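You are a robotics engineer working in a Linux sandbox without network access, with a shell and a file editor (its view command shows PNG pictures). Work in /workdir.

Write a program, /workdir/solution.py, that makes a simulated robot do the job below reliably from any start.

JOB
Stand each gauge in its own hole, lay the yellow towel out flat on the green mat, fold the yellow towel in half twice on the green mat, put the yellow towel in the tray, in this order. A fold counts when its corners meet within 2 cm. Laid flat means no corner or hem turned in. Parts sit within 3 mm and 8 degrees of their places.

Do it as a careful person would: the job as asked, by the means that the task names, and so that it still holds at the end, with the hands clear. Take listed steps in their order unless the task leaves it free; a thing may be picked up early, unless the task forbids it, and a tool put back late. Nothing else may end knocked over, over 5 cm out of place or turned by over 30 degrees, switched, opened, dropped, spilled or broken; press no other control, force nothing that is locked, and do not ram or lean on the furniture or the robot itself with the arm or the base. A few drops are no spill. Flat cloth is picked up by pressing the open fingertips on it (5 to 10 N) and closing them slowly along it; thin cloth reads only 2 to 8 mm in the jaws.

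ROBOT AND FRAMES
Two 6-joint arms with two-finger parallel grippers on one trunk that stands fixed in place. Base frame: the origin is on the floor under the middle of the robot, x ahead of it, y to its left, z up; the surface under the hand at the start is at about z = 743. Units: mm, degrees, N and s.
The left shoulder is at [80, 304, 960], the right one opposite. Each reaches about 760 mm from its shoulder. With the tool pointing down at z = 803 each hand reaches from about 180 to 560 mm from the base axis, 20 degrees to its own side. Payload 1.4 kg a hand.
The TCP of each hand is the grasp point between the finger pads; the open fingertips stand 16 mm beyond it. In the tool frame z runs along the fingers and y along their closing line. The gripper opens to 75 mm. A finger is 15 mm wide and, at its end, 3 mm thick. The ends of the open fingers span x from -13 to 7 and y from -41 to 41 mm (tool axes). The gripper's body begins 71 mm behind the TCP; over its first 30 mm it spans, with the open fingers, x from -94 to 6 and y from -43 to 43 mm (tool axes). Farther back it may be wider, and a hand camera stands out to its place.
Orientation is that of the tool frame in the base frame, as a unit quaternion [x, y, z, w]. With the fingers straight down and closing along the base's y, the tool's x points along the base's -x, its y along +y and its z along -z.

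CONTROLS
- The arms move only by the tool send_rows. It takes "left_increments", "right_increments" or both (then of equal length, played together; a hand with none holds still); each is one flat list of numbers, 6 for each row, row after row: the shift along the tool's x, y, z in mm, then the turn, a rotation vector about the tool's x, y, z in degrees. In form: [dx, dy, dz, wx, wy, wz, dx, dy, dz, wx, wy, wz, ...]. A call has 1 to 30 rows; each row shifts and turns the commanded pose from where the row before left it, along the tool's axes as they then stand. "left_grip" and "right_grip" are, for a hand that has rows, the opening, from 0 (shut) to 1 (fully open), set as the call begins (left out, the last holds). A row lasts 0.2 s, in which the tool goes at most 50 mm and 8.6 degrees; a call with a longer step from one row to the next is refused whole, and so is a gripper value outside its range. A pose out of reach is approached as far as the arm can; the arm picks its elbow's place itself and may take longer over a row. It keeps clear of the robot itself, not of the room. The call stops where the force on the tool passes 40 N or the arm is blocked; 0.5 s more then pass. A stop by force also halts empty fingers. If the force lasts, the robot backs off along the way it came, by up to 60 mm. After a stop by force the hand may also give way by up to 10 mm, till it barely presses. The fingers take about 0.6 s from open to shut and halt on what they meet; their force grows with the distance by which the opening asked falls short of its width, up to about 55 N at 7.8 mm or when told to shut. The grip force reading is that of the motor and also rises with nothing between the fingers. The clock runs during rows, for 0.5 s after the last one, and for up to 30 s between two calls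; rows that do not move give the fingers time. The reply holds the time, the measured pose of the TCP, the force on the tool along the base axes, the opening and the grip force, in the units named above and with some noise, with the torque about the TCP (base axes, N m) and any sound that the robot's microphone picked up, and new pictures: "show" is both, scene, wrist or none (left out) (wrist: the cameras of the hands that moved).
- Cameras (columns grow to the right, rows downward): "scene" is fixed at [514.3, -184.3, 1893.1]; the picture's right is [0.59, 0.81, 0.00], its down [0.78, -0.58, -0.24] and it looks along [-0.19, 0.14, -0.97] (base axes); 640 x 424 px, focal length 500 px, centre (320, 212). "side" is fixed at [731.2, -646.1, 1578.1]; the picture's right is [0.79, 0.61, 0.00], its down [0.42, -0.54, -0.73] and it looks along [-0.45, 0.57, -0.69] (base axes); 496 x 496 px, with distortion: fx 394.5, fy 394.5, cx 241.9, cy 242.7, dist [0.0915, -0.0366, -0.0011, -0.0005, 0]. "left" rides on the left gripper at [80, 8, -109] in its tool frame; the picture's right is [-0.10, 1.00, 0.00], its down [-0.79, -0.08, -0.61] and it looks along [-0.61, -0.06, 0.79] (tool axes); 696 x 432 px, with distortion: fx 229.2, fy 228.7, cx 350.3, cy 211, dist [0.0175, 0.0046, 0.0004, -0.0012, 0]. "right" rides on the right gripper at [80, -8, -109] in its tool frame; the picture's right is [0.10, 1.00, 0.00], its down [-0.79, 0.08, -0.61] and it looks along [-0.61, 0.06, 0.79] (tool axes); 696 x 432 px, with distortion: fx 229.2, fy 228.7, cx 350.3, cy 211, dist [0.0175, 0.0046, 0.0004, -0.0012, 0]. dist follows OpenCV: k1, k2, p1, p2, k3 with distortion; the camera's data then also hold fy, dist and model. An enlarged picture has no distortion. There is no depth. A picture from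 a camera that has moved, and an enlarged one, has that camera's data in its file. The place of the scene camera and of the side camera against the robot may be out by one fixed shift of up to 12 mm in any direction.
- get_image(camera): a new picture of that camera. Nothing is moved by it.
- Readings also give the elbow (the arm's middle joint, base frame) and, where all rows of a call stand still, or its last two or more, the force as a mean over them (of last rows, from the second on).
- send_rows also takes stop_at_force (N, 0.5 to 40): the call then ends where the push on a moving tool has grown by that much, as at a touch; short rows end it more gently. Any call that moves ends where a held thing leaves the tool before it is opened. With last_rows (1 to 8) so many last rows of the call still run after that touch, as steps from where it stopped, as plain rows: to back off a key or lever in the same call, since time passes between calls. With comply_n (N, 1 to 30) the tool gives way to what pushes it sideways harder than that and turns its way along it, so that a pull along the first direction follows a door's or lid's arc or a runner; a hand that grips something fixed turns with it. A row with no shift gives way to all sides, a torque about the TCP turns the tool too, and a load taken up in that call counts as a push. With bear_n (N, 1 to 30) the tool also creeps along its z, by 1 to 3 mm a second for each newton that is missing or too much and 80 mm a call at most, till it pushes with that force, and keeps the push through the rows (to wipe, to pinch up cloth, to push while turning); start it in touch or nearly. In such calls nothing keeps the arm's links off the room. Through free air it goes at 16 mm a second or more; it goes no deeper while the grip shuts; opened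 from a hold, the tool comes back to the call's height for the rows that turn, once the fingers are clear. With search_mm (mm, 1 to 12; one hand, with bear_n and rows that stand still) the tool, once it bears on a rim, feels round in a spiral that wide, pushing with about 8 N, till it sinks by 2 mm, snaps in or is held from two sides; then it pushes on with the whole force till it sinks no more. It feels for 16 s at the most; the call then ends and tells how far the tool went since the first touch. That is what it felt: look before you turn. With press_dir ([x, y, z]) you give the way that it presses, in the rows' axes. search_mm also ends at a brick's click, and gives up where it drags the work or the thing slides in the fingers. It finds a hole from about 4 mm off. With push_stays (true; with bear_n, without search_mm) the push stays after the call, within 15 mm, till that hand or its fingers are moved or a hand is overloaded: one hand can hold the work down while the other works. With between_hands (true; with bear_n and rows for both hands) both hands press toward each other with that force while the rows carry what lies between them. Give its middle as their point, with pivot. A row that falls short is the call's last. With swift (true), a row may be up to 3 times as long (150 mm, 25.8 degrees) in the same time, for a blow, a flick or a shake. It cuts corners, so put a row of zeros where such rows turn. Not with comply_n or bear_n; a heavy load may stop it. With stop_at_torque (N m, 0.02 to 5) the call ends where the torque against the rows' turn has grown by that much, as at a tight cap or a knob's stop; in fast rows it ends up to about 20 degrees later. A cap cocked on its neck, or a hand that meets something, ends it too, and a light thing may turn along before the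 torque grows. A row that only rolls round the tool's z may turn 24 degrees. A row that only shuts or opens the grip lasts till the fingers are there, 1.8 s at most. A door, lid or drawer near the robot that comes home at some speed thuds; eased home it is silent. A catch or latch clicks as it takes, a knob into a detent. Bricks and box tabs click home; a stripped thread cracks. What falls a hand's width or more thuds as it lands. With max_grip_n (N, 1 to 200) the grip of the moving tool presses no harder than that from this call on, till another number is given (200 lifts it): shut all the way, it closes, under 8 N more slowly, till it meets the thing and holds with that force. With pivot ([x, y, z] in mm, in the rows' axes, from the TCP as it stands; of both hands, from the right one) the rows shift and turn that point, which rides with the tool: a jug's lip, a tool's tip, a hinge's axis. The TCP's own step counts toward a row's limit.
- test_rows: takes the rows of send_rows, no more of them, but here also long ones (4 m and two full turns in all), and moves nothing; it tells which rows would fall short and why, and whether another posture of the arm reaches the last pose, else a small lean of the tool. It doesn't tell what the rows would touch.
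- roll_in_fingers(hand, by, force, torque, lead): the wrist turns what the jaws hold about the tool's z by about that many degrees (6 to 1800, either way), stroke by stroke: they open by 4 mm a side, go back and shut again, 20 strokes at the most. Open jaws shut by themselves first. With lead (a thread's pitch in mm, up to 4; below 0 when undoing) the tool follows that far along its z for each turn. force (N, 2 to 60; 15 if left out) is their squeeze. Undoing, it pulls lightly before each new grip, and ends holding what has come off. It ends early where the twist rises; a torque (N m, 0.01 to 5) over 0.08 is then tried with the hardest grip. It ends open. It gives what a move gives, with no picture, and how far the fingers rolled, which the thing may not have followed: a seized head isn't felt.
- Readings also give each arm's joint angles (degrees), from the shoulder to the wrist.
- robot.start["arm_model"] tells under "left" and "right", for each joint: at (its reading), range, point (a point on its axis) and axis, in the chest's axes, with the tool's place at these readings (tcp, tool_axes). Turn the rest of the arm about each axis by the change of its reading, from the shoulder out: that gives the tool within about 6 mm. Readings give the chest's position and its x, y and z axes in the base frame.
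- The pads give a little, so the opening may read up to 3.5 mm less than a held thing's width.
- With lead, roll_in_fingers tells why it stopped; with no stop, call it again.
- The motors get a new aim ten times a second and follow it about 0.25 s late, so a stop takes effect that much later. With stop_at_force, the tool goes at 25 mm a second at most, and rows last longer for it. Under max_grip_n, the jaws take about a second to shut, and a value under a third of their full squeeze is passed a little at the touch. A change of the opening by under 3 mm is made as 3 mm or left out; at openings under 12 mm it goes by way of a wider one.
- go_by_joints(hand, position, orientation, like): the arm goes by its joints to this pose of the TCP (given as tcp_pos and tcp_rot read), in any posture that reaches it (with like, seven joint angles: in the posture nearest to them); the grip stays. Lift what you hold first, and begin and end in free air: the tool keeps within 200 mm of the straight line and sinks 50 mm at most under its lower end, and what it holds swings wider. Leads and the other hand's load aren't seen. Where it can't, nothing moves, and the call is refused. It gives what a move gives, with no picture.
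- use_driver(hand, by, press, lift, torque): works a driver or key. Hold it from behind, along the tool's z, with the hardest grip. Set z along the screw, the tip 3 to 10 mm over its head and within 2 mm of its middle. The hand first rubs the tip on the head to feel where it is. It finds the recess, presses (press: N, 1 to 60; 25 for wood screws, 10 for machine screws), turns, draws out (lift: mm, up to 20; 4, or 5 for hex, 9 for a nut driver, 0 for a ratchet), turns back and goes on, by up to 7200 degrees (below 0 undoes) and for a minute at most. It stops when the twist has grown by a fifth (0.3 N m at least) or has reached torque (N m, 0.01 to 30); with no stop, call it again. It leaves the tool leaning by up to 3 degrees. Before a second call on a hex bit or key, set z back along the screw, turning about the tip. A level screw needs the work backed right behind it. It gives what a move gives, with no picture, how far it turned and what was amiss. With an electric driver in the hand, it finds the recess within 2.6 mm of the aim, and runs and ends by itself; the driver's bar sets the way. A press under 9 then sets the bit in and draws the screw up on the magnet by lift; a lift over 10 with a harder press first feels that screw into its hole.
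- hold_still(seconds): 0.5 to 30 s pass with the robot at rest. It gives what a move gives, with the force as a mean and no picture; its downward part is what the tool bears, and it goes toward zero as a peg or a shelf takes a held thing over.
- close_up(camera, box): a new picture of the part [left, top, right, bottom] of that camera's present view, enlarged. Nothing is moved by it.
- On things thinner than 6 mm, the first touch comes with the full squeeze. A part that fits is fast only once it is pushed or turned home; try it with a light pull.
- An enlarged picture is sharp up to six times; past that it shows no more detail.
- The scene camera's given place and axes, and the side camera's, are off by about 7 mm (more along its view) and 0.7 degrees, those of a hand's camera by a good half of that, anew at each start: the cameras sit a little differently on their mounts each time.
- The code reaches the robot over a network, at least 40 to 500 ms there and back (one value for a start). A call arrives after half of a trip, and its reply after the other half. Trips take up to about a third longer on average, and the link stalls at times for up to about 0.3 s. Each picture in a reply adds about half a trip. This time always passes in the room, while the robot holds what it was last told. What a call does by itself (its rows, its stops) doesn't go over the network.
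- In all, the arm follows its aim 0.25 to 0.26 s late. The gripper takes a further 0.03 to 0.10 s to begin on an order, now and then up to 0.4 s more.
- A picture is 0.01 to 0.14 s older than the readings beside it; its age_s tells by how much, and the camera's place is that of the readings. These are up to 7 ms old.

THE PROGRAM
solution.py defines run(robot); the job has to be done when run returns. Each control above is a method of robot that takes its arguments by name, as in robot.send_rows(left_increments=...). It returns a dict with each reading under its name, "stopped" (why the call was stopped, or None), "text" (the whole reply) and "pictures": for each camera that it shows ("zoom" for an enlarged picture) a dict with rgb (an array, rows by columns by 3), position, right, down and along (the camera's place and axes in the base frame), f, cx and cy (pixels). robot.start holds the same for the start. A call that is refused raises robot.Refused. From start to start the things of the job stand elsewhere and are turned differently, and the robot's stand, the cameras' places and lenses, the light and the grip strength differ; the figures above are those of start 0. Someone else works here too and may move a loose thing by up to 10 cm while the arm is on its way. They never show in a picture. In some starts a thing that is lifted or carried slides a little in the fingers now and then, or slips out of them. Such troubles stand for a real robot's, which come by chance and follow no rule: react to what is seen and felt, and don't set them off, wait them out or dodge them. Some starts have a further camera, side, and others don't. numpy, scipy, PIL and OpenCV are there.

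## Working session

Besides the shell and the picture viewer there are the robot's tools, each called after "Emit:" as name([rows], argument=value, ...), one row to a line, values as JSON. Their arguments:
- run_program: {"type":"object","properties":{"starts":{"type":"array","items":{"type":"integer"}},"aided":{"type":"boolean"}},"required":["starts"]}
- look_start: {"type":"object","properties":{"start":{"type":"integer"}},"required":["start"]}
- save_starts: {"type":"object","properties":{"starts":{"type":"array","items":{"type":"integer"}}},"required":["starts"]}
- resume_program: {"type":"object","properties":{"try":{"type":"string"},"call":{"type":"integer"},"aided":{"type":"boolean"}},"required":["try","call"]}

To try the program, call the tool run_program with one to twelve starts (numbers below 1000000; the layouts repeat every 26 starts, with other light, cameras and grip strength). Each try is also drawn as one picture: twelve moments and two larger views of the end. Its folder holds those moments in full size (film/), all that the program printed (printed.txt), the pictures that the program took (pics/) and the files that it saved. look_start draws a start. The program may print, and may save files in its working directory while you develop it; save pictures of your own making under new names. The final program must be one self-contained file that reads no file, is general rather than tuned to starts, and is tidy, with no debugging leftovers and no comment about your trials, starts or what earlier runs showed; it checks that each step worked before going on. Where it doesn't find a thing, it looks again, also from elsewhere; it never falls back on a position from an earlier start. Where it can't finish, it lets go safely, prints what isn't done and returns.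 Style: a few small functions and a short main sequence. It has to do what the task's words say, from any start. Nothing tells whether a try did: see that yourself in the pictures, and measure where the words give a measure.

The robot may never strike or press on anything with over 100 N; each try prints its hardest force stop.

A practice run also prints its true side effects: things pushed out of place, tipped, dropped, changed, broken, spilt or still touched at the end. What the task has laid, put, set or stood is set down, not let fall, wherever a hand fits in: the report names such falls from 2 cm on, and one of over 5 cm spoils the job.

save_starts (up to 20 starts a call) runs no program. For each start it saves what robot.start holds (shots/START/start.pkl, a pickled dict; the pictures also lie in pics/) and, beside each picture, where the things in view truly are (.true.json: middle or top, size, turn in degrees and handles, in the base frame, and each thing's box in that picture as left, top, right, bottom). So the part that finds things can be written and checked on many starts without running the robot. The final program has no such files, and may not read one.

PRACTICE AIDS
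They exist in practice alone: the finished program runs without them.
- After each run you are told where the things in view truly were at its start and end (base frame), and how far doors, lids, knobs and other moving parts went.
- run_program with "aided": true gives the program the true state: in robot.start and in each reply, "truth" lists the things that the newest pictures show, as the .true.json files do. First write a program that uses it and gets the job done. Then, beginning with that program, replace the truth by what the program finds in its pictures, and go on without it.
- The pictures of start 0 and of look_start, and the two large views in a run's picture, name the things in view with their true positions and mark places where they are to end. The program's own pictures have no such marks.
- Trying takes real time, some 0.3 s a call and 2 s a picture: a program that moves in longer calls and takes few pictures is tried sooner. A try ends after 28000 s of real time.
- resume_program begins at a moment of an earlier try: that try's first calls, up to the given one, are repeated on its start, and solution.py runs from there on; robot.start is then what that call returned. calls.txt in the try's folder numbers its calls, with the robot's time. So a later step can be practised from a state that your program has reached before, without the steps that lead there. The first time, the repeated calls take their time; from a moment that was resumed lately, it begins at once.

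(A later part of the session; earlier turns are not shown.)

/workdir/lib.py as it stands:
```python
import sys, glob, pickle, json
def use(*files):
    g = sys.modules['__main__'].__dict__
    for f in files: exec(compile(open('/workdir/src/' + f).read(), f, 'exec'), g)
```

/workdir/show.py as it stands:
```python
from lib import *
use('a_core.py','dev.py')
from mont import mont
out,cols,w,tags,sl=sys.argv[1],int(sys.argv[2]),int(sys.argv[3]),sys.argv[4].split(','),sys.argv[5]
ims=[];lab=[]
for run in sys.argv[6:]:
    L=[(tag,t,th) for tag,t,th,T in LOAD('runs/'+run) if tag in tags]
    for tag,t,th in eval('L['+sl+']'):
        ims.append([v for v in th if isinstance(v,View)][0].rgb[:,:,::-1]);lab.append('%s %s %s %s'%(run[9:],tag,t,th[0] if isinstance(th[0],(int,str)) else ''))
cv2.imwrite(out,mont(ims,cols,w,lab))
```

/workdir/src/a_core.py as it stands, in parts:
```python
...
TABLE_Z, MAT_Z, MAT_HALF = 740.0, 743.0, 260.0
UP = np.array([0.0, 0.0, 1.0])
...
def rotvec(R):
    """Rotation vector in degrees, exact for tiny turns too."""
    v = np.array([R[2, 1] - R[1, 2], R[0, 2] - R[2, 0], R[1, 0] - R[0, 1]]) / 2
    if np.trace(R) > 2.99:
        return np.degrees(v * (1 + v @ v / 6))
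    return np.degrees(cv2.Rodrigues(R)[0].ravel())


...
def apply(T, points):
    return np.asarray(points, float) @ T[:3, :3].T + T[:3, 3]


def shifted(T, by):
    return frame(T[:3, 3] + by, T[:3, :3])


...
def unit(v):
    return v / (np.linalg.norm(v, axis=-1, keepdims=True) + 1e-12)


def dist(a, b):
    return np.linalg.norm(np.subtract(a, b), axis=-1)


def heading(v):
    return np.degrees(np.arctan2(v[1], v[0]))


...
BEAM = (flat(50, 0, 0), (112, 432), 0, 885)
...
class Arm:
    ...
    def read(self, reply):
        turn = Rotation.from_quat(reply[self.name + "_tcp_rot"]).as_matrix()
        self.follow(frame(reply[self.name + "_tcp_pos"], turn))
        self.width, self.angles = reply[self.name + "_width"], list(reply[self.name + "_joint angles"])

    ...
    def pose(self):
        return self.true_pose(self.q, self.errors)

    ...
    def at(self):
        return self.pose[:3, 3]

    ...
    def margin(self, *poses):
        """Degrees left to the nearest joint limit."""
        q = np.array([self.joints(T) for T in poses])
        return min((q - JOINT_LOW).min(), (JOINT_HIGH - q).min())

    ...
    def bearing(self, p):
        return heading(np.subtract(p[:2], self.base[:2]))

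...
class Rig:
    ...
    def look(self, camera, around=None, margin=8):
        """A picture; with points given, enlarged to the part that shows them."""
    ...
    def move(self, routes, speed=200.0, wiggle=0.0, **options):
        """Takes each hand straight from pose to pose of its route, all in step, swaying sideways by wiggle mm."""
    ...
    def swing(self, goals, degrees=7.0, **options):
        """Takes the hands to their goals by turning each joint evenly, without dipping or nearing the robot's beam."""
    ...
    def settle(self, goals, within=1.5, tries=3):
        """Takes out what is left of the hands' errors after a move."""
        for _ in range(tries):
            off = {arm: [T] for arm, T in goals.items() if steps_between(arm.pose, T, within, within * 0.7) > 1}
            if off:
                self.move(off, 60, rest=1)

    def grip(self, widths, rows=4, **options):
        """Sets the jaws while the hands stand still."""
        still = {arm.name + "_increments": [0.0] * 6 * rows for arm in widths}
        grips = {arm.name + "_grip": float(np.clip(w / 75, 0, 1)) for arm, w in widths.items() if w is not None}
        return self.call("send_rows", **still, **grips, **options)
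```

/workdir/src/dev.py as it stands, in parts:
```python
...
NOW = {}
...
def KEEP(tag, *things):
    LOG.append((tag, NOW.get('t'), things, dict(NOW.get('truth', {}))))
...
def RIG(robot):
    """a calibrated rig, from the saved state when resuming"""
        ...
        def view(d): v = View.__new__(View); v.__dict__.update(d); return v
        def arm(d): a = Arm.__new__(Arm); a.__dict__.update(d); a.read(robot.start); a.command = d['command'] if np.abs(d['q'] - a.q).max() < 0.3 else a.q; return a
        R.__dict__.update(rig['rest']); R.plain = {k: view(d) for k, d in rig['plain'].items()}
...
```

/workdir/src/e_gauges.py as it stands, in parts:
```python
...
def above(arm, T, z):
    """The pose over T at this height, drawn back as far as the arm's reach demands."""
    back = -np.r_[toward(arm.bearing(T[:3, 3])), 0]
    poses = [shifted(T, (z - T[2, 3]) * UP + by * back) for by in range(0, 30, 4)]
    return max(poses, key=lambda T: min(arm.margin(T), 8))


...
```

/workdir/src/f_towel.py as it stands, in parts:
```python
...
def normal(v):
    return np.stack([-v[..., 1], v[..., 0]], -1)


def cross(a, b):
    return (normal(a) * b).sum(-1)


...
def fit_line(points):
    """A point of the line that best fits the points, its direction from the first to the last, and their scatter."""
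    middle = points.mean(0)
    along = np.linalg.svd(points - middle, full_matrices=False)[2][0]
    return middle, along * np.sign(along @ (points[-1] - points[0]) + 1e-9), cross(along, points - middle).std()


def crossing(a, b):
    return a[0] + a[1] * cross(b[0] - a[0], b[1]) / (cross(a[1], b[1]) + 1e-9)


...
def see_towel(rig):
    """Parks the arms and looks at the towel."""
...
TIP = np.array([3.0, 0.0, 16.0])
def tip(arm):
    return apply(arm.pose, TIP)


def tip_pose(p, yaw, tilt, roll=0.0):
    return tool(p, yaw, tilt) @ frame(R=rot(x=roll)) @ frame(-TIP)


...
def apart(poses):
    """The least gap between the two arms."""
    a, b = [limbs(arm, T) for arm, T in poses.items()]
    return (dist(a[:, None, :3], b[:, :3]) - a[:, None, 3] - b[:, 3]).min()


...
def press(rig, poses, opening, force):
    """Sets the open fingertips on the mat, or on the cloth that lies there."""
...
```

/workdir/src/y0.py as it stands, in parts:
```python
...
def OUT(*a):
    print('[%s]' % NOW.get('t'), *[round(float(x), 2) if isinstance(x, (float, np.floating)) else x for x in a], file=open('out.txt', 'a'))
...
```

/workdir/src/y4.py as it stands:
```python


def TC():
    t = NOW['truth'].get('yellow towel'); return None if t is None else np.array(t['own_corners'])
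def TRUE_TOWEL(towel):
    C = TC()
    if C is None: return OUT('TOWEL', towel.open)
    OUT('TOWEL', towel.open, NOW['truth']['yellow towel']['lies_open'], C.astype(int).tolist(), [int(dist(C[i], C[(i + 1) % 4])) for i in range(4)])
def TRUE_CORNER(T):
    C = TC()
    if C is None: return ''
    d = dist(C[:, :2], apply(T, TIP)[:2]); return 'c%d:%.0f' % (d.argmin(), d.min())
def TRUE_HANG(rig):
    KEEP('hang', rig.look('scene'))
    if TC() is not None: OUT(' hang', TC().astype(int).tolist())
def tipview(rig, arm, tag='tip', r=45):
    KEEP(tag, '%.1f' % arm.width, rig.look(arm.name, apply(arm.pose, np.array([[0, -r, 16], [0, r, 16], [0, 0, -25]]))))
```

View /workdir/v/a.png

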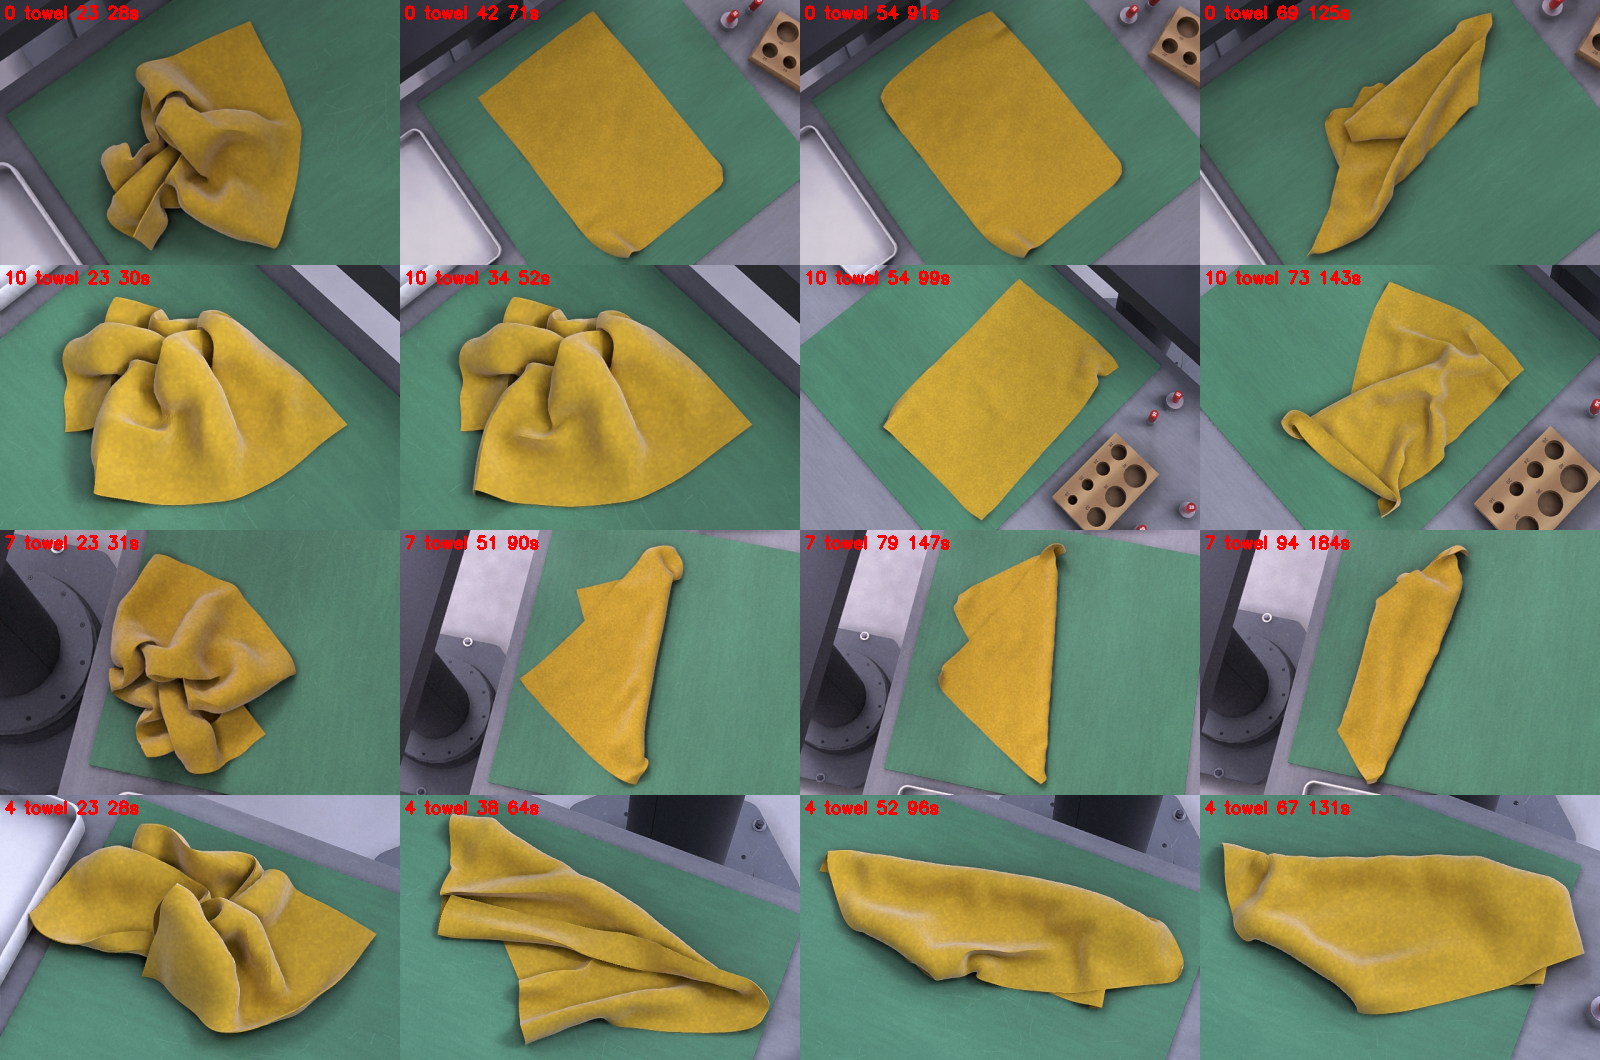

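View /workdir/v/b.png

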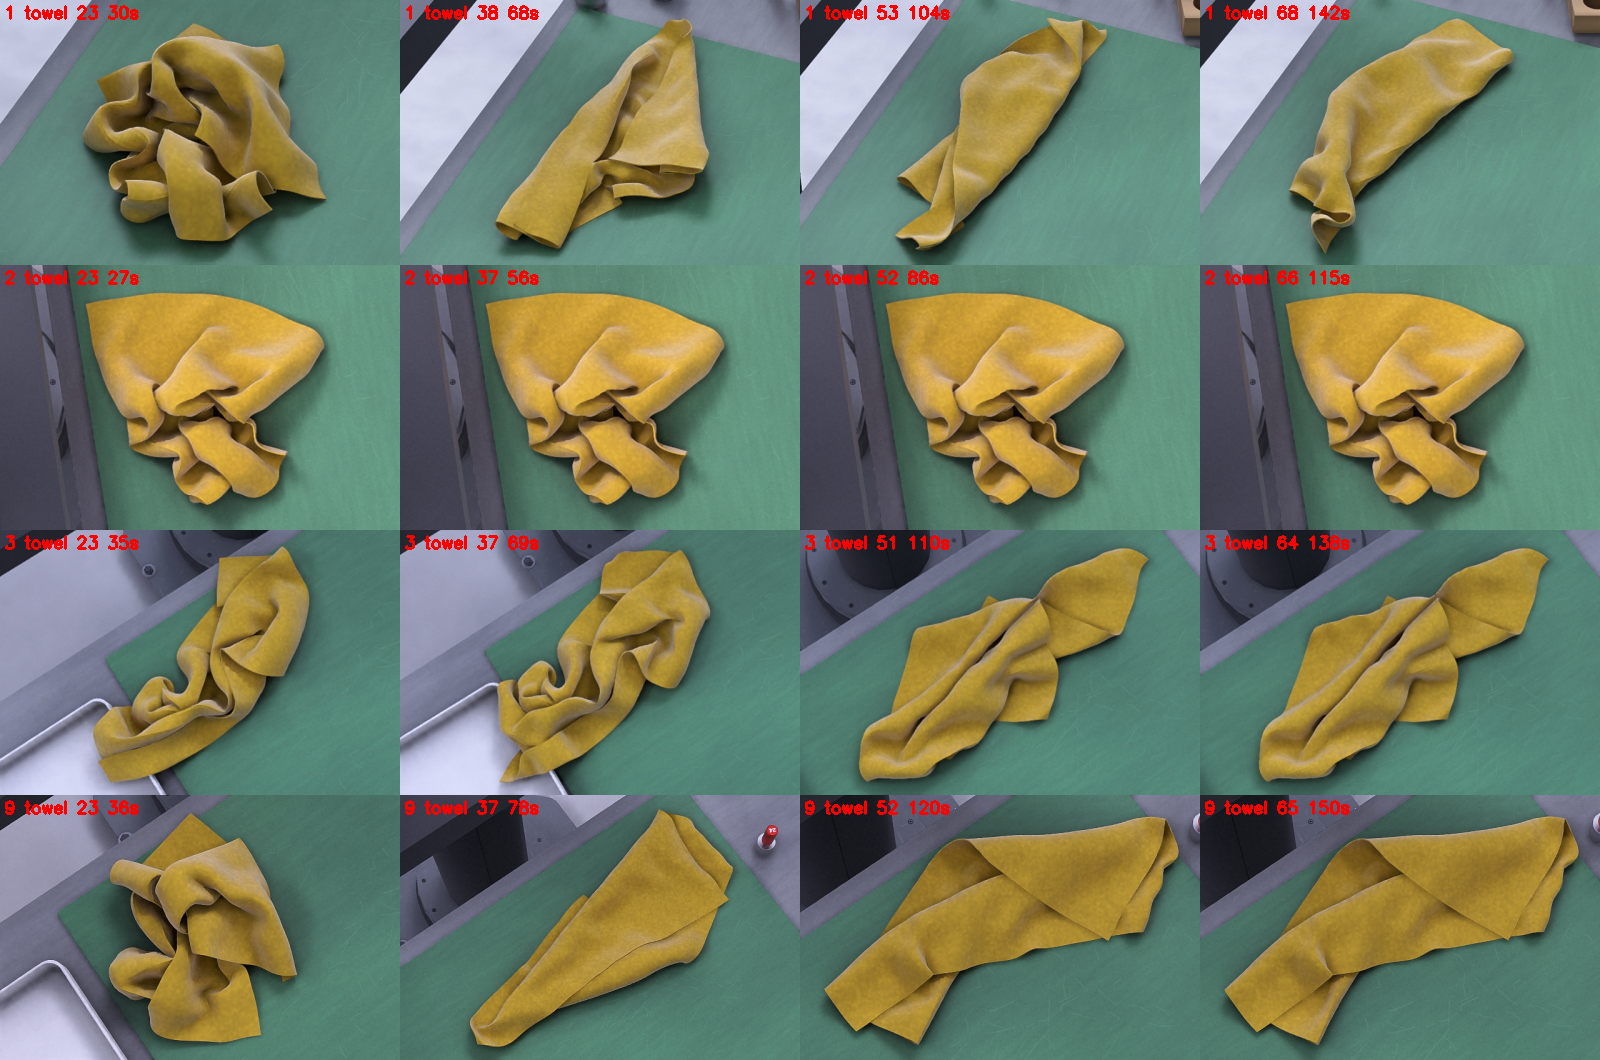

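```bash
cd /workdir && sed -n 1,60p src/e_gauges.py | head -80; grep -n "def above" -A12 src/e_gauges.py; python3 - <<'E'
import json
d=json.load(open([f for f in __import__('glob').glob('/workdir/shots/0/**/*scene*.true.json',recursive=True)][0]))
d=d if isinstance(d,list) else d.get('things',d)
for t in d:
    if 'gauge' not in t['name']: print(t)
E
sed -n 38,46p runs/032_start0/calls.txt | cut -c1-150
```

```text
# ---------------------------------------------------------------- finding the block and the gauges

class Bench:
    """What is known of the block and the gauges: the pose of the block's top, and of each gauge's foot."""

    def __init__(self):
        self.block, self.gauges = None, {}

    def hole(self, size, depth=0.0):
        return apply(self.block, np.r_[HOLES[size], -depth])

    def seated(self, size):
        return dist(self.gauges[size][:3, 3], self.hole(size, HOLE_DEPTH)) < 5

    def others(self, size):
        return [(other, G) for other, G in self.gauges.items() if other != size]

    def things(self, but=None):
        """What is in the hand's way."""
        things = [(flat(0, 0, 0), (2000, 2000), 0, TABLE_Z - 5), (self.block, BLOCK_HALF, 0, BLOCK_TOP), BEAM[:2] + (10, 892)]
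        for size, G in self.others(but):
            for z, radius in ((0, size / 2), (STEEL_HEIGHT, size / 2), (GAUGE_HEIGHT, HANDLE_RADIUS)):
                p = apply(G, z * UP)
                things.append((flat(p[0], p[1], 0), (0, 0), radius, p[2] + radius * np.hypot(*G[2, :2])))
        return things

    def handles(self, but=None):
        return [handle_body(G) for _, G in self.others(but)]


def upright(G):
    return G[2, 2] > 0.99


def spread(G, reach, step):
    return [shifted(G, (x, y, 0)) for x in range(-reach, reach + 1, step) for y in range(-reach, reach + 1, step)]


def at_height(view, G, z):
    """The gauge moved along the line of sight till its foot is at this height."""
    sight = apply(G, GRIP_HEIGHT * UP) - view.eye
    return shifted(G, sight * (z - G[2, 3]) / sight[2])


def ground(rig, p):
    return MAT_Z if np.abs(p[:2] - rig.mat[:2]).max() < MAT_HALF else TABLE_Z


def over_bench(rig, view, mask, z=TABLE_Z + 45):
    """The parts of a mask that lie over the table to the left of the mat's middle, each with its place."""
    for part in blobs(mask, 20):
        p = view.on_level(np.argwhere(part).mean(0)[::-1], z)[0]
        if abs(p[0] - rig.mat[0]) < MAT_HALF + 80 and 50 < p[1] - rig.mat[1] < 750:
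            yield part, p


def find_block(rig, view):
    for _, p in list(over_bench(rig, view, ndimage.binary_opening(Colours(view.rgb).oak)))[:3]:
174:def above(arm, T, z):
175-    """The pose over T at this height, drawn back as far as the arm's reach demands."""
176-    back = -np.r_[toward(arm.bearing(T[:3, 3])), 0]
177-    poses = [shifted(T, (z - T[2, 3]) * UP + by * back) for by in range(0, 30, 4)]
178-    return max(poses, key=lambda T: min(arm.margin(T), 8))
179-
180-
181-def off_table(T):
182-    """The pose drawn back along the fingers till their tips are clear of the table."""
183-    return T @ frame(max(MAT_Z - 1 - apply(T, TIP_CORNERS)[:, 2].min(), 0) / T[2, 2] * UP)
184-
185-
186-def room(arm, T, things):
{'name': 'oak block', 'centre': [548.0, 361.0, 755.0], 'size': [160.0, 106.0, 30.0], 'yaw': 20.0, 'tilt': 0, 'foot_top_z': [740.0, 770.0], 'box': [473, 166, 559, 241]}
{'name': 'yellow towel', 'centre': [333.0, -134.0, 763.0], 'corners': [[260.0, -10.0, 744.0], [240.0, -131.0, 770.0], [352.0, -234.0, 749.0], [456.0, -123.0, 758.0]], 'top_z': 801.0, 'own_corners': [[322.0, -191.0, 744.0], [372.0, -224.0, 790.0], [435.0, -115.0, 744.0], [260.0, -10.0, 744.0]], 'lies_open': 0.29, 'box': [253, 199, 337, 296]}
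{'name': 'green mat', 'top': [455.0, 0.0, 743.0], 'size': [520.0, 520.0], 'yaw': -90.0}
{'name': 'tray', 'top': [370.0, -385.0, 744.0], 'size': [204.0, 264.0], 'yaw': -90.0}
38 63.3 s send_rows
39 64.6 s send_rows
40 70.6 s send_rows
41 70.7 s close_up
42 70.8 s close_up
43 75.3 s send_rows
44 77.5 s send_rows
45 79.5 s send_rows
46 81.4 s send_rows
```

```bash
cd /workdir && python3 - <<'E'
import re
s=open('src/dev.py').read()
s=s.replace("a.command = d['command'] if np.abs(d['q'] - a.q).max() < 0.3 else a.q; return a","a.command = None; a.load = 0.0; a.sag = a.sag * 0; return a")
open('src/dev.py','w').write(s)
E
cat > src/w2.py <<'E'


def quad(towel):
    """The four lines that bound a spread towel, and where they cross."""
    corners = cv2.boxPoints(cv2.minAreaRect(towel.rim.astype(np.float32))).astype(float)
    corners = corners[np.argsort(heading((corners - towel.middle).T))]
    for within in (40, 15, 8):
        lines = []
        for a, b in zip(corners, np.roll(corners, -1, axis=0)):
            along = (towel.rim - a) @ unit(b - a)
            near = towel.rim[(np.abs(cross(unit(b - a), towel.rim - a)) < within) & (along > 45) & (along < dist(a, b) - 45)]
            lines.append(fit_line(near) if len(near) > 20 else (a, unit(b - a), 99))
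        corners = np.array([crossing(a, b) for a, b in zip(lines[-1:] + lines, lines)])
    return corners


def slide(rig, moves, force=5.0, opening=15):
    ends = {}
    for arm, (a, b) in moves.items():
        yaw = arm.bearing((a + b) / 2)
        ends[arm] = max(([tip_pose(np.r_[p, MAT_Z], yaw, tilt) for p in (a, b)] for tilt in range(0, 65, 5)), key=lambda both: min(arm.margin(*both), 7))
    press(rig, {arm: both[0] for arm, both in ends.items()}, opening, force)
    OUT(' slide from', [(tip(a) - apply(ends[a][0], TIP), NOW['reply'][a.name + '_wrist_force']) for a in ends])
    rig.move({arm: [shifted(both[1], -2 * UP)] for arm, both in ends.items()}, 50, pressing=True)
    OUT(' slide to', [(tip(a) - apply(ends[a][1], TIP), NOW['reply'][a.name + '_wrist_force']) for a in ends])
    for arm in moves:
        arm.load = 0.0
    rig.move({arm: [above(arm, arm.pose, arm.at[2] + 50)] for arm in moves}, 100, rest=0)
E
cat > src/z6.py <<'E'


def main(robot):
    rig = RIG(robot); rig.things = [BEAM]
    towel = see_towel(rig); Q = quad(towel); OUT('quad', Q.astype(int).tolist())
    far = {rig.right: Q[1], rig.left: Q[2]}; inw = {rig.right: unit(np.array([-1, 1.])), rig.left: unit(np.array([-1, -1.]))}
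    slide(rig, {a: (far[a] + 65 * inw[a], far[a] + 115 * inw[a]) for a in far})
    towel = see_towel(rig)
    C = {a: towel.rim[(towel.rim @ inw[a]).argmin()] for a in far}
    slide(rig, {a: (C[a] + 22 * inw[a], far[a] + 12 * inw[a]) for a in far})
    towel = see_towel(rig); Q = quad(towel); OUT('quad', Q.astype(int).tolist())
E
./build.sh a_core.py b_calib.py c_plan.py d_see.py e_gauges.py f_towel.py dev.py y0.py y4.py w2.py z6.py
```

```text
(no output)
```

Emit:
resume_program(try="032_start0", call=42, aided=true)

```text
start 0: the program ran to its end; ended at 89 s after 10 calls; force stops 0; side effects: shop towel is still touched; picture: runs/033_start0/film.png
truly, at the start (base frame, mm): oak block middle [548.0, 361.0, 755.0], turned 20.0 degrees; sixteen millimetre gauge middle [419.0, 350.0, 771.0], turned -100.0 degrees; twenty millimetre gauge middle [217.0, 445.0, 771.0], turned -179.0 degrees; twenty-four millimetre gauge middle [217.0, 301.0, 771.0], turned 148.0 degrees; twenty-eight millimetre gauge middle [251.0, 512.0, 771.0], turned 42.0 degrees; thirty-two millimetre gauge middle [412.0, 299.0, 771.0], turned -82.0 degrees; thirty-six millimetre gauge middle [451.0, 498.0, 771.0], turned 126.0 degrees; forty millimetre gauge middle [282.0, 368.0, 771.0], turned -151.0 degrees; yellow towel middle [333.0, -134.0, 763.0], its own corners [[322.0, -191.0, 744.0], [372.0, -224.0, 790.0], [435.0, -115.0, 744.0], [260.0, -10.0, 744.0]], 29% lying open; green mat top [455.0, 0.0, 743.0], turned -90.0 degrees; tray top [370.0, -385.0, 744.0], turned -90.0 degrees
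truly, at the end (base frame, mm): oak block middle [548.0, 361.0, 755.0], turned 20.0 degrees; sixteen millimetre gauge middle [419.0, 350.0, 771.0], turned -100.0 degrees; twenty millimetre gauge middle [217.0, 445.0, 771.0], turned -179.0 degrees; twenty-four millimetre gauge middle [217.0, 301.0, 771.0], turned 148.0 degrees; twenty-eight millimetre gauge middle [251.0, 512.0, 771.0], turned 42.0 degrees; thirty-two millimetre gauge middle [412.0, 299.0, 771.0], turned -82.0 degrees; thirty-six millimetre gauge middle [451.0, 498.0, 771.0], turned 126.0 degrees; forty millimetre gauge middle [282.0, 368.0, 771.0], turned -151.0 degrees; yellow towel middle [442.0, -22.0, 745.0], its own corners [[245.0, 109.0, 744.0], [253.0, -163.0, 744.0], [635.0, -119.0, 744.0], [605.0, 97.0, 744.0]], 94% lying open; green mat top [455.0, 0.0, 743.0], turned -90.0 degrees; tray top [370.0, -385.0, 744.0], turned -90.0 degrees; tray middle [370.0, -385.0, 755.0], turned -90.0 degrees
[10 89s] STOPPED stopped in row 5 (left hand): the arm was blocked (arm near the other arm); the commanded pose is now the measured one
CRASH Failed('stopped in row 5 (left hand): the arm was blocked (arm near the other arm); the commanded pose is now the measured one') [('slide', 1635), ('move', 418), ('play', 391)]
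real 21 cpu 1
```

```bash
cd /workdir && cat runs/033_start0/out.txt; cat > src/z6.py <<'E'


def main(robot):
    rig = RIG(robot); rig.things = [BEAM]
    towel = see_towel(rig); Q = quad(towel); OUT('quad', Q.astype(int).tolist())
    far = {rig.right: Q[1], rig.left: Q[2]}; inw = {rig.right: unit(np.array([-1, 1.])), rig.left: unit(np.array([-1, -1.]))}
    for a in far:
        slide(rig, {a: (far[a] + 65 * inw[a], far[a] + 115 * inw[a])})
        towel = see_towel(rig)
        C = towel.rim[(towel.rim @ inw[a]).argmin()]
        slide(rig, {a: (C + 22 * inw[a], far[a] + 12 * inw[a])})
        towel = see_towel(rig); Q = quad(towel); OUT('quad', Q.astype(int).tolist())
E
./build.sh a_core.py b_calib.py c_plan.py d_see.py e_gauges.py f_towel.py dev.py y0.py y4.py w2.py z6.py
```

```text
[5 74s] TOWEL 1.01 0.98 [[244, 109, 744], [253, -163, 744], [637, -115, 744], [626, 109, 744]] [272, 386, 224, 382]
[5 74s] quad [[252, -164], [644, -148], [641, 119], [239, 111]]
[9 87s]  slide from [(array([-2.2, -1.6,  1.4]), [1.9, 1.0, 12.7]), (array([-2.8,  0.9,  1.5]), [-13.9, 6.6, 9.9])]
```

Emit:
resume_program(try="032_start0", call=42, aided=true)

```text
start 0: the program ran to its end; ended at 165 s after 41 calls; force stops 0; side effects: none; picture: runs/034_start0/film.png
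truly, at the start (base frame, mm): oak block middle [548.0, 361.0, 755.0], turned 20.0 degrees; sixteen millimetre gauge middle [419.0, 350.0, 771.0], turned -100.0 degrees; twenty millimetre gauge middle [217.0, 445.0, 771.0], turned -179.0 degrees; twenty-four millimetre gauge middle [217.0, 301.0, 771.0], turned 148.0 degrees; twenty-eight millimetre gauge middle [251.0, 512.0, 771.0], turned 42.0 degrees; thirty-two millimetre gauge middle [412.0, 299.0, 771.0], turned -82.0 degrees; thirty-six millimetre gauge middle [451.0, 498.0, 771.0], turned 126.0 degrees; forty millimetre gauge middle [282.0, 368.0, 771.0], turned -151.0 degrees; yellow towel middle [333.0, -134.0, 763.0], its own corners [[322.0, -191.0, 744.0], [372.0, -224.0, 790.0], [435.0, -115.0, 744.0], [260.0, -10.0, 744.0]], 29% lying open; green mat top [455.0, 0.0, 743.0], turned -90.0 degrees; tray top [370.0, -385.0, 744.0], turned -90.0 degrees
truly, at the end (base frame, mm): oak block middle [548.0, 361.0, 755.0], turned 20.0 degrees; sixteen millimetre gauge middle [419.0, 350.0, 771.0], turned -100.0 degrees; twenty millimetre gauge middle [217.0, 445.0, 771.0], turned -179.0 degrees; twenty-four millimetre gauge middle [217.0, 301.0, 771.0], turned 148.0 degrees; twenty-eight millimetre gauge middle [251.0, 512.0, 771.0], turned 42.0 degrees; thirty-two millimetre gauge middle [412.0, 299.0, 771.0], turned -82.0 degrees; thirty-six millimetre gauge middle [451.0, 498.0, 771.0], turned 126.0 degrees; forty millimetre gauge middle [282.0, 368.0, 771.0], turned -151.0 degrees; yellow towel middle [451.0, -20.0, 744.0], its own corners [[253.0, 115.0, 744.0], [254.0, -159.0, 744.0], [648.0, -155.0, 744.0], [646.0, 118.0, 744.0]], 100% lying open; green mat top [455.0, 0.0, 743.0], turned -90.0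 degrees; tray top [370.0, -385.0, 744.0], turned -90.0 degrees; tray middle [370.0, -385.0, 755.0], turned -90.0 degrees
real 99 cpu 1
```

```bash
cd /workdir && cat runs/034_start0/out.txt; python3 show.py v/a.png 3 530 towel : 034_start0
```

```text
[5 74s] TOWEL 1.01 0.98 [[244, 109, 744], [253, -163, 744], [637, -115, 744], [626, 109, 744]] [272, 386, 224, 382]
[5 74s] quad [[252, -164], [644, -148], [641, 119], [239, 111]]
[9 86s]  slide from [(array([-2.7, -1.6,  1.3]), [-0.4, 0.4, 11.3])]
[10 89s]  slide to [(array([ 16.7, -15.6,   4.4]), [13.3, 2.3, 3.0])]
[14 96s] TOWEL 0.99 0.95 [[245, 109, 744], [254, -164, 744], [641, -111, 746], [626, 109, 744]] [273, 390, 220, 381]
[18 108s]  slide from [(array([-1.8, -1.3,  2.2]), [-0.9, -0.6, 12.3])]
[19 110s]  slide to [(array([-3.6, 19.9,  3.5]), [7.5, 5.7, 4.7])]
[23 118s] TOWEL 0.99 0.96 [[246, 110, 744], [254, -164, 744], [643, -152, 744], [636, 96, 744]] [274, 389, 248, 390]
[23 118s] quad [[253, -163], [626, -153], [644, 104], [241, 117]]
[27 131s]  slide from [(array([2.3, 0.8, 2.2]), [4.5, -1.0, 11.8])]
[28 134s]  slide to [(array([15.8,  9.9,  4.4]), [13.7, -4.0, 2.5])]
[32 142s] TOWEL 0.95 0.92 [[246, 110, 744], [254, -164, 744], [643, -152, 744], [613, 78, 744]] [274, 389, 231, 368]
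[36 155s]  slide from [(array([-1.3,  1.1,  2.3]), [-3.5, 2.9, 11.3])]
[37 158s]  slide to [(array([ -5.4, -19.1,   2.8]), [-15.9, 2.3, 8.0])]
[41 165s] TOWEL 1.05 1.0 [[253, 115, 744], [254, -159, 744], [648, -155, 744], [646, 118, 744]] [274, 394, 273, 393]
[41 165s] quad [[255, -160], [651, -156], [650, 121], [249, 116]]
```

View /workdir/v/a.png

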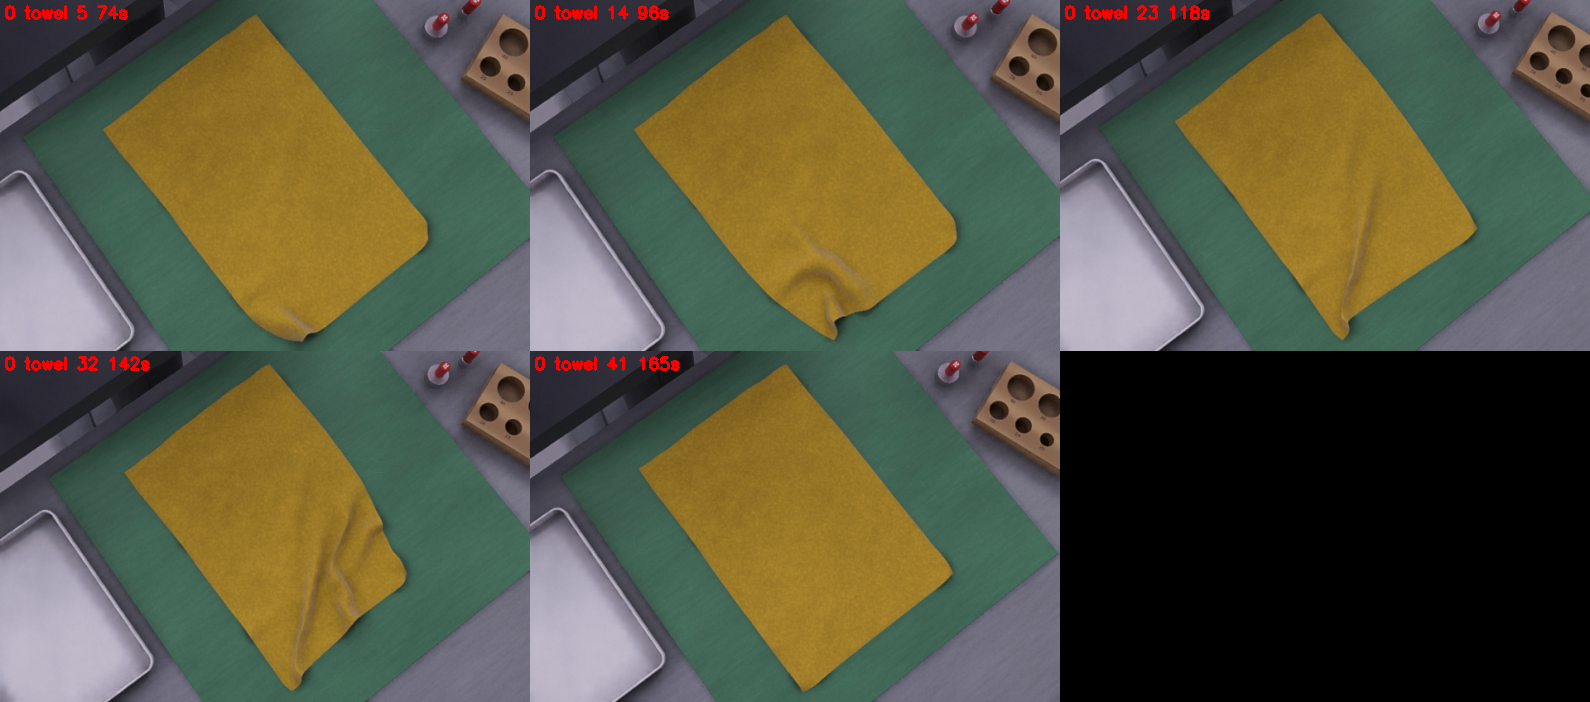

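```bash
cd /workdir && cat src/w1.py src/x6.py src/x5.py; sed -n 1,87p src/w0.py | grep -n "^def "
```

```text
def main(robot):
    rig = Rig(robot); L, R = rig.arms; rng = np.random.default_rng(0); out = []
    for k in range(120):
        c = np.array([rng.uniform(330, 520), rng.uniform(-180, 80), rng.choice([790, 790, 1000])]); d = np.r_[toward(rng.uniform(20, 160)), 0]
        yaws = {a: rng.uniform(-90, 90) for a in rig.arms}
        P = {a: holding(a, c + a.side * d * 160, yaws[a]) for a in rig.arms}
        seq = [{a: shifted(P[a], -a.side * d * s) for a in rig.arms} for s in range(0, 141, 5)]
        if min(a.margin(seq[0][a], seq[-1][a]) for a in rig.arms) < 0 or apart(P) < 90: continue
        rows = {a.name + '_increments': sum([row(A, B) for A, B in zip([a.forward(a.motors)] + [p[a] for p in seq], [p[a] for p in seq])], []) for a in rig.arms}
        try: r = robot.test_rows(**rows)
        except robot.Refused as e: print(e); continue
        out.append(([[p[a] for a in rig.arms] for p in seq], r['text']))
        if len(out) < 3: print(r['text'][:900])
    pickle.dump(out, open('probe.pkl', 'wb')); print(len(out))
def main(robot):
    rig = RIG(robot); L, R = rig.arms
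    mx, my, _ = rig.mat; near = mx - 260; cy = np.clip(0, my - 30, my + 30)
    C, t = towel(rig)
    rig.look('scene', C, 20)
    rig.swing({a: tool((near + 60, my + a.side * 150, 880), -a.side * 20, 0) for a in rig.arms})
    rig.look('left'); rig.look('right'); rig.look('left', C[:1], 80); rig.look('right', C[3:], 80); rig.look('scene', C[3:], 10)
def edge_pose(arm, corner, inward, inset=16, spread=(0, 20, -20, 40, -40)):
    best = None
    for da in spread:
        a = inward + da
        try: T = best_pose(arm, np.r_[corner[:2] + inset * toward(inward), 744], [a + 90, a - 90], (0, 5, 10, 15, 20, 25, 30, 35, 40))
        except Failed: continue
        cost = np.degrees(np.arccos(-T[2, 2])) + abs(da) * 0.4
        if best is None or cost < best[0]: best = cost, T, da
    DEBUG('pose', best[0], best[2])
    return best[1]


def main(robot):
    rig = RIG(robot); L, R = rig.arms
    mx, my, _ = rig.mat; near = mx - 260; cy = np.clip(0, my - 30, my + 30)
    C, t = towel(rig)
    ctr = np.array(t['centre'])
    pinch(rig, {R: edge_pose(R, C[3], heading(ctr - C[3]))}, 44)
    if R.width < 1: return
    rig.move({R: [hold(R, (near + 150, cy - 50, 950)), hold(R, (near + 150, my + 200, 1210))]}, 150, rest=4)
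    rig.move({R: [hold(R, (near + 150 - 40 * t, my + 200 - 430 * t, 1210 - 330 * t)) for t in np.linspace(0.1, 1, 10)]}, 150, rest=4)
    C, t = towel(rig)
    rig.swing({L: tool((near + 60, my + 200, 930), -80, 0)}); rig.look('left')
    pinch(rig, {L: edge_pose(L, C[0], heading(unit(C[3] - C[0]) + unit(C[1] - C[0])))}, 44)
    if L.width < 1: return
    for half in (140, 160, 170, 180, 190):
        rig.move({a: [hold(a, (near + 260, cy + a.side * half, 1030))] for a in rig.arms}, 150, rest=3)
        DEBUG(half, dist(apply(L.pose, TIP), apply(R.pose, TIP)), [NOW['reply'][a.name + '_wrist_force'] for a in rig.arms], L.width, R.width)
    lay(rig, {L: (near + 50, cy + 175, 752), R: (near + 50, cy - 175, 752)}, 1020, near + 330)
    C, t = towel(rig)
    DEBUG([int(dist(C[i], C[j])) for i, j in ((0, 1), (1, 2), (2, 3), (3, 0), (0, 2), (1, 3))])
6:def tip_pose(p, yaw, tilt):
10:def tip(arm):
14:def towel(rig, tag='top'):
22:def best_pose(arm, p, yaws, tilts=(0, 5, 10, 15, 20, 25, 30, 35, 40, 50, 60, 70, 80)):
30:def edge_pose(arm, corner, inward, inset=16):
34:def tipview(rig, arm, tag='tip', r=30):
38:def press(rig, poses, opening, force=7):
48:def lift(rig, arms, by=40):
53:def hold(arm, p, yaw, least=0):
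58:def rolled(T, inward, by):
63:def yaw_of(T):
67:def pinch(rig, corners, opening=44, inset=16, roll=3, force=7):
76:def away(rig):
81:def ridge(rig, spots, opening=64, force=9):
```

```bash
cd /workdir && cat > src/w3.py <<'E'


def ridge_pose(arm, p, along, ways=(0, 180)):
    """The pose for pinching up a ridge at p that runs along the given way."""
    options = [tip_pose(np.r_[p, MAT_Z], heading(along) + turn, tilt) for tilt in range(0, 45, 5) for turn in ways]
    return max(options, key=lambda T: min(arm.margin(T, shifted(T, 100 * UP)), 7))


def fold(rig, spots, along, hang, start, way, opening=64, force=9, sweep=45, low=10):
    """start: where the middle of the ridge hangs before trailing."""
    poses = {arm: ridge_pose(arm, p, along) for arm, p in spots.items()}
    rig.swing({arm: above(arm, T, T[2, 3] + 85) for arm, T in poses.items()}, grips=dict.fromkeys(poses, opening))
    rig.move({arm: [shifted(T, 25 * UP)] for arm, T in poses.items()}, 100)
    rig.move({arm: [shifted(T, 8 * UP)] for arm, T in poses.items()}, 40)
    rig.settle({arm: shifted(T, 8 * UP) for arm, T in poses.items()}, 1.2)
    for arm in poses: arm.load = -force
    rig.move({arm: [shifted(T, -2 * UP)] for arm, T in poses.items()}, 20, pressing=True)
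    OUT(' pressed', [(tip(a) - apply(T, TIP), rotvec(a.pose[:3, :3] @ T[:3, :3].T)) for a, T in poses.items()])
    rig.grip(dict.fromkeys(poses, 0), 8, max_grip_n=GRIP)
    OUT(' pinched', [(a.width, tip(a) - apply(T, TIP), rotvec(a.pose[:3, :3] @ T[:3, :3].T)) for a, T in poses.items()])
    for arm in poses: arm.load = 0.0
    middle = np.mean(list(spots.values()), axis=0)
    def at(p, z): return {arm: shifted(T, np.r_[p - middle, z]) for arm, T in poses.items()}
    def go(points, speed, **k): rig.move({arm: [at(*p)[arm] for p in points] for arm in poses}, speed, **k)
    go([(middle, 60), (start, hang + 20)], 100)
    KEEP('hang', rig.look('side' if 'side' in rig.fixed else 'scene', np.array([np.r_[start + d, z] for d in ((-150, -150), (150, 150)) for z in (743, 743 + hang)]))); OUT(' hang', TC().astype(int).tolist(), [a.margin(a.pose) for a in poses])
    go([(start + t * hang * way, max((1 - 1.08 * t) * hang + 5, low)) for t in np.linspace(0.1, 1, 10)], 100)
    rig.grip(dict.fromkeys(poses, 30), 2)
    go([(start + (hang + sweep + 15) * way, low), (start + (hang + sweep + 15) * way, 70)], 80, rest=0)


def MEET(pairs):
    C = TC(); return [(int(dist(C[i], C[j])), (C[i] - C[j]).astype(int).tolist()) for i, j in pairs]
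E
cat > src/z6.py <<'E'

GRIP = 45
def main(robot):
    rig = RIG(robot); rig.things = [BEAM]; L, R = rig.arms
    towel = see_towel(rig); Q = quad(towel); OUT('quad', Q.astype(int).tolist())
    A, B = (Q[0] + Q[1]) / 2, (Q[2] + Q[3]) / 2; M, d = (A + B) / 2, unit(B - A)
    fold(rig, {L: M + 100 * d, R: M - 100 * d}, d, 197 - 32, np.array([320, M[1]]), -normal(d))
    towel = see_towel(rig); Q = quad(towel); OUT('quad', Q.astype(int).tolist(), MEET([(0, 3), (1, 2)]))
    A, B = (Q[3] + Q[0]) / 2, (Q[1] + Q[2]) / 2; M, d = (A + B) / 2, unit(B - A)
    fold(rig, {R: M}, d, 137 - 32, M, -normal(d))
    towel = see_towel(rig); Q = quad(towel); OUT('quad', Q.astype(int).tolist(), MEET([(0, 3), (1, 2), (0, 1), (3, 2), (0, 2), (1, 3)]))
E
./build.sh a_core.py b_calib.py c_plan.py d_see.py e_gauges.py f_towel.py dev.py y0.py y4.py w2.py w3.py z6.py; tail -2 runs/034_start0/calls.txt
```

```text
82 164.9 s close_up
83 165.0 s close_up
```

Emit:
resume_program(try="034_start0", call=83, aided=true)

```text
start 0: the program ran to its end; ended at 176 s after 7 calls; force stops 0; side effects: none; picture: runs/035_start0/film.png
truly, at the start (base frame, mm): oak block middle [548.0, 361.0, 755.0], turned 20.0 degrees; sixteen millimetre gauge middle [419.0, 350.0, 771.0], turned -100.0 degrees; twenty millimetre gauge middle [217.0, 445.0, 771.0], turned -179.0 degrees; twenty-four millimetre gauge middle [217.0, 301.0, 771.0], turned 148.0 degrees; twenty-eight millimetre gauge middle [251.0, 512.0, 771.0], turned 42.0 degrees; thirty-two millimetre gauge middle [412.0, 299.0, 771.0], turned -82.0 degrees; thirty-six millimetre gauge middle [451.0, 498.0, 771.0], turned 126.0 degrees; forty millimetre gauge middle [282.0, 368.0, 771.0], turned -151.0 degrees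; yellow towel middle [333.0, -134.0, 763.0], its own corners [[322.0, -191.0, 744.0], [372.0, -224.0, 790.0], [435.0, -115.0, 744.0], [260.0, -10.0, 744.0]], 29% lying open; green mat top [455.0, 0.0, 743.0], turned -90.0 degrees; tray top [370.0, -385.0, 744.0], turned -90.0 degrees
truly, at the end (base frame, mm): oak block middle [548.0, 361.0, 755.0], turned 20.0 degrees; sixteen millimetre gauge middle [419.0, 350.0, 771.0], turned -100.0 degrees; twenty millimetre gauge middle [217.0, 445.0, 771.0], turned -179.0 degrees; twenty-four millimetre gauge middle [217.0, 301.0, 771.0], turned 148.0 degrees; twenty-eight millimetre gauge middle [251.0, 512.0, 771.0], turned 42.0 degrees; thirty-two millimetre gauge middle [412.0, 299.0, 771.0], turned -82.0 degrees; thirty-six millimetre gauge middle [451.0, 498.0, 771.0], turned 126.0 degrees; forty millimetre gauge middle [282.0, 368.0, 771.0], turned -151.0 degrees; yellow towel middle [451.0, -20.0, 744.0], its own corners [[253.0, 115.0, 744.0], [254.0, -159.0, 744.0], [648.0, -155.0, 744.0], [646.0, 118.0, 744.0]], 100% lying open; green mat top [455.0, 0.0, 743.0], turned -90.0 degrees; tray top [370.0, -385.0, 744.0], turned -90.0 degrees; tray middle [370.0, -385.0, 755.0], turned -90.0 degrees
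[7 176s] STOPPED stopped in row 1 (left hand): the arm was blocked (arm near the other arm); the commanded pose is now the measured one
CRASH Failed('stopped in row 1 (left hand): the arm was blocked (arm near the other arm); the commanded pose is now the measured one') [('fold', 1651), ('swing', 432), ('play', 391)]
real 10 cpu 1
```

```bash
cd /workdir && cat runs/035_start0/out.txt; python3 show.py v/a.png 3 530 towel,hang 1: 035_start0
```

```text
[5 168s] TOWEL 1.05 1.0 [[253, 115, 744], [254, -159, 744], [648, -155, 744], [646, 118, 744]] [274, 394, 273, 393]
[5 168s] quad [[255, -160], [651, -156], [650, 121], [249, 116]]Traceback (most recent call last):
  File "/workdir/show.py", line 10, in <module>
    cv2.imwrite(out,mont(ims,cols,w,lab))
                    ~~~~^^^^^^^^^^^^^^^^
  File "/workdir/mont.py", line 10, in mont
    H=max(a.shape[0] for a in out)
ValueError: max() iterable argument is empty
```

View /workdir/v/a.png

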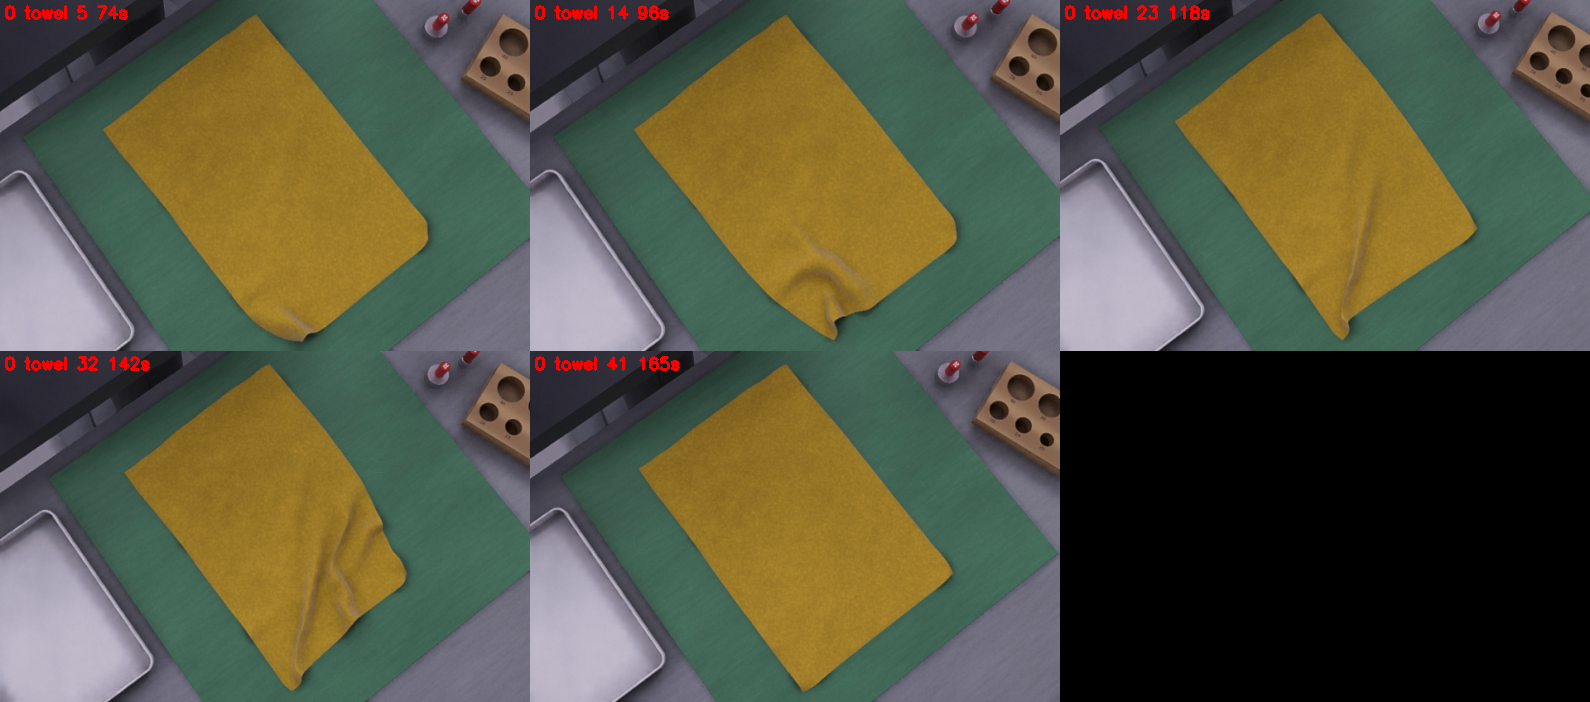

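```bash
cd /workdir && python3 - <<'E'
s=open('src/w3.py').read()
s=s.replace("""    poses = {arm: ridge_pose(arm, p, along) for arm, p in spots.items()}
""","""    poses = {arm: ridge_pose(arm, p, along) for arm, p in spots.items()}
    if len(spots) == 2:
        for tilt in range(0, 50, 5):
            poses = {arm: tip_pose(np.r_[p, MAT_Z], heading(-arm.side * along), tilt) for arm, p in spots.items()}
            OUT(tilt, apart(poses), [a.margin(T, shifted(T, 150 * UP)) for a, T in poses.items()])
            if apart(poses) > 20: break
""")
open('src/w3.py','w').write(s)
E
./build.sh a_core.py b_calib.py c_plan.py d_see.py e_gauges.py f_towel.py dev.py y0.py y4.py w2.py w3.py z6.py; rm v/a.png
```

```text
(no output)
```

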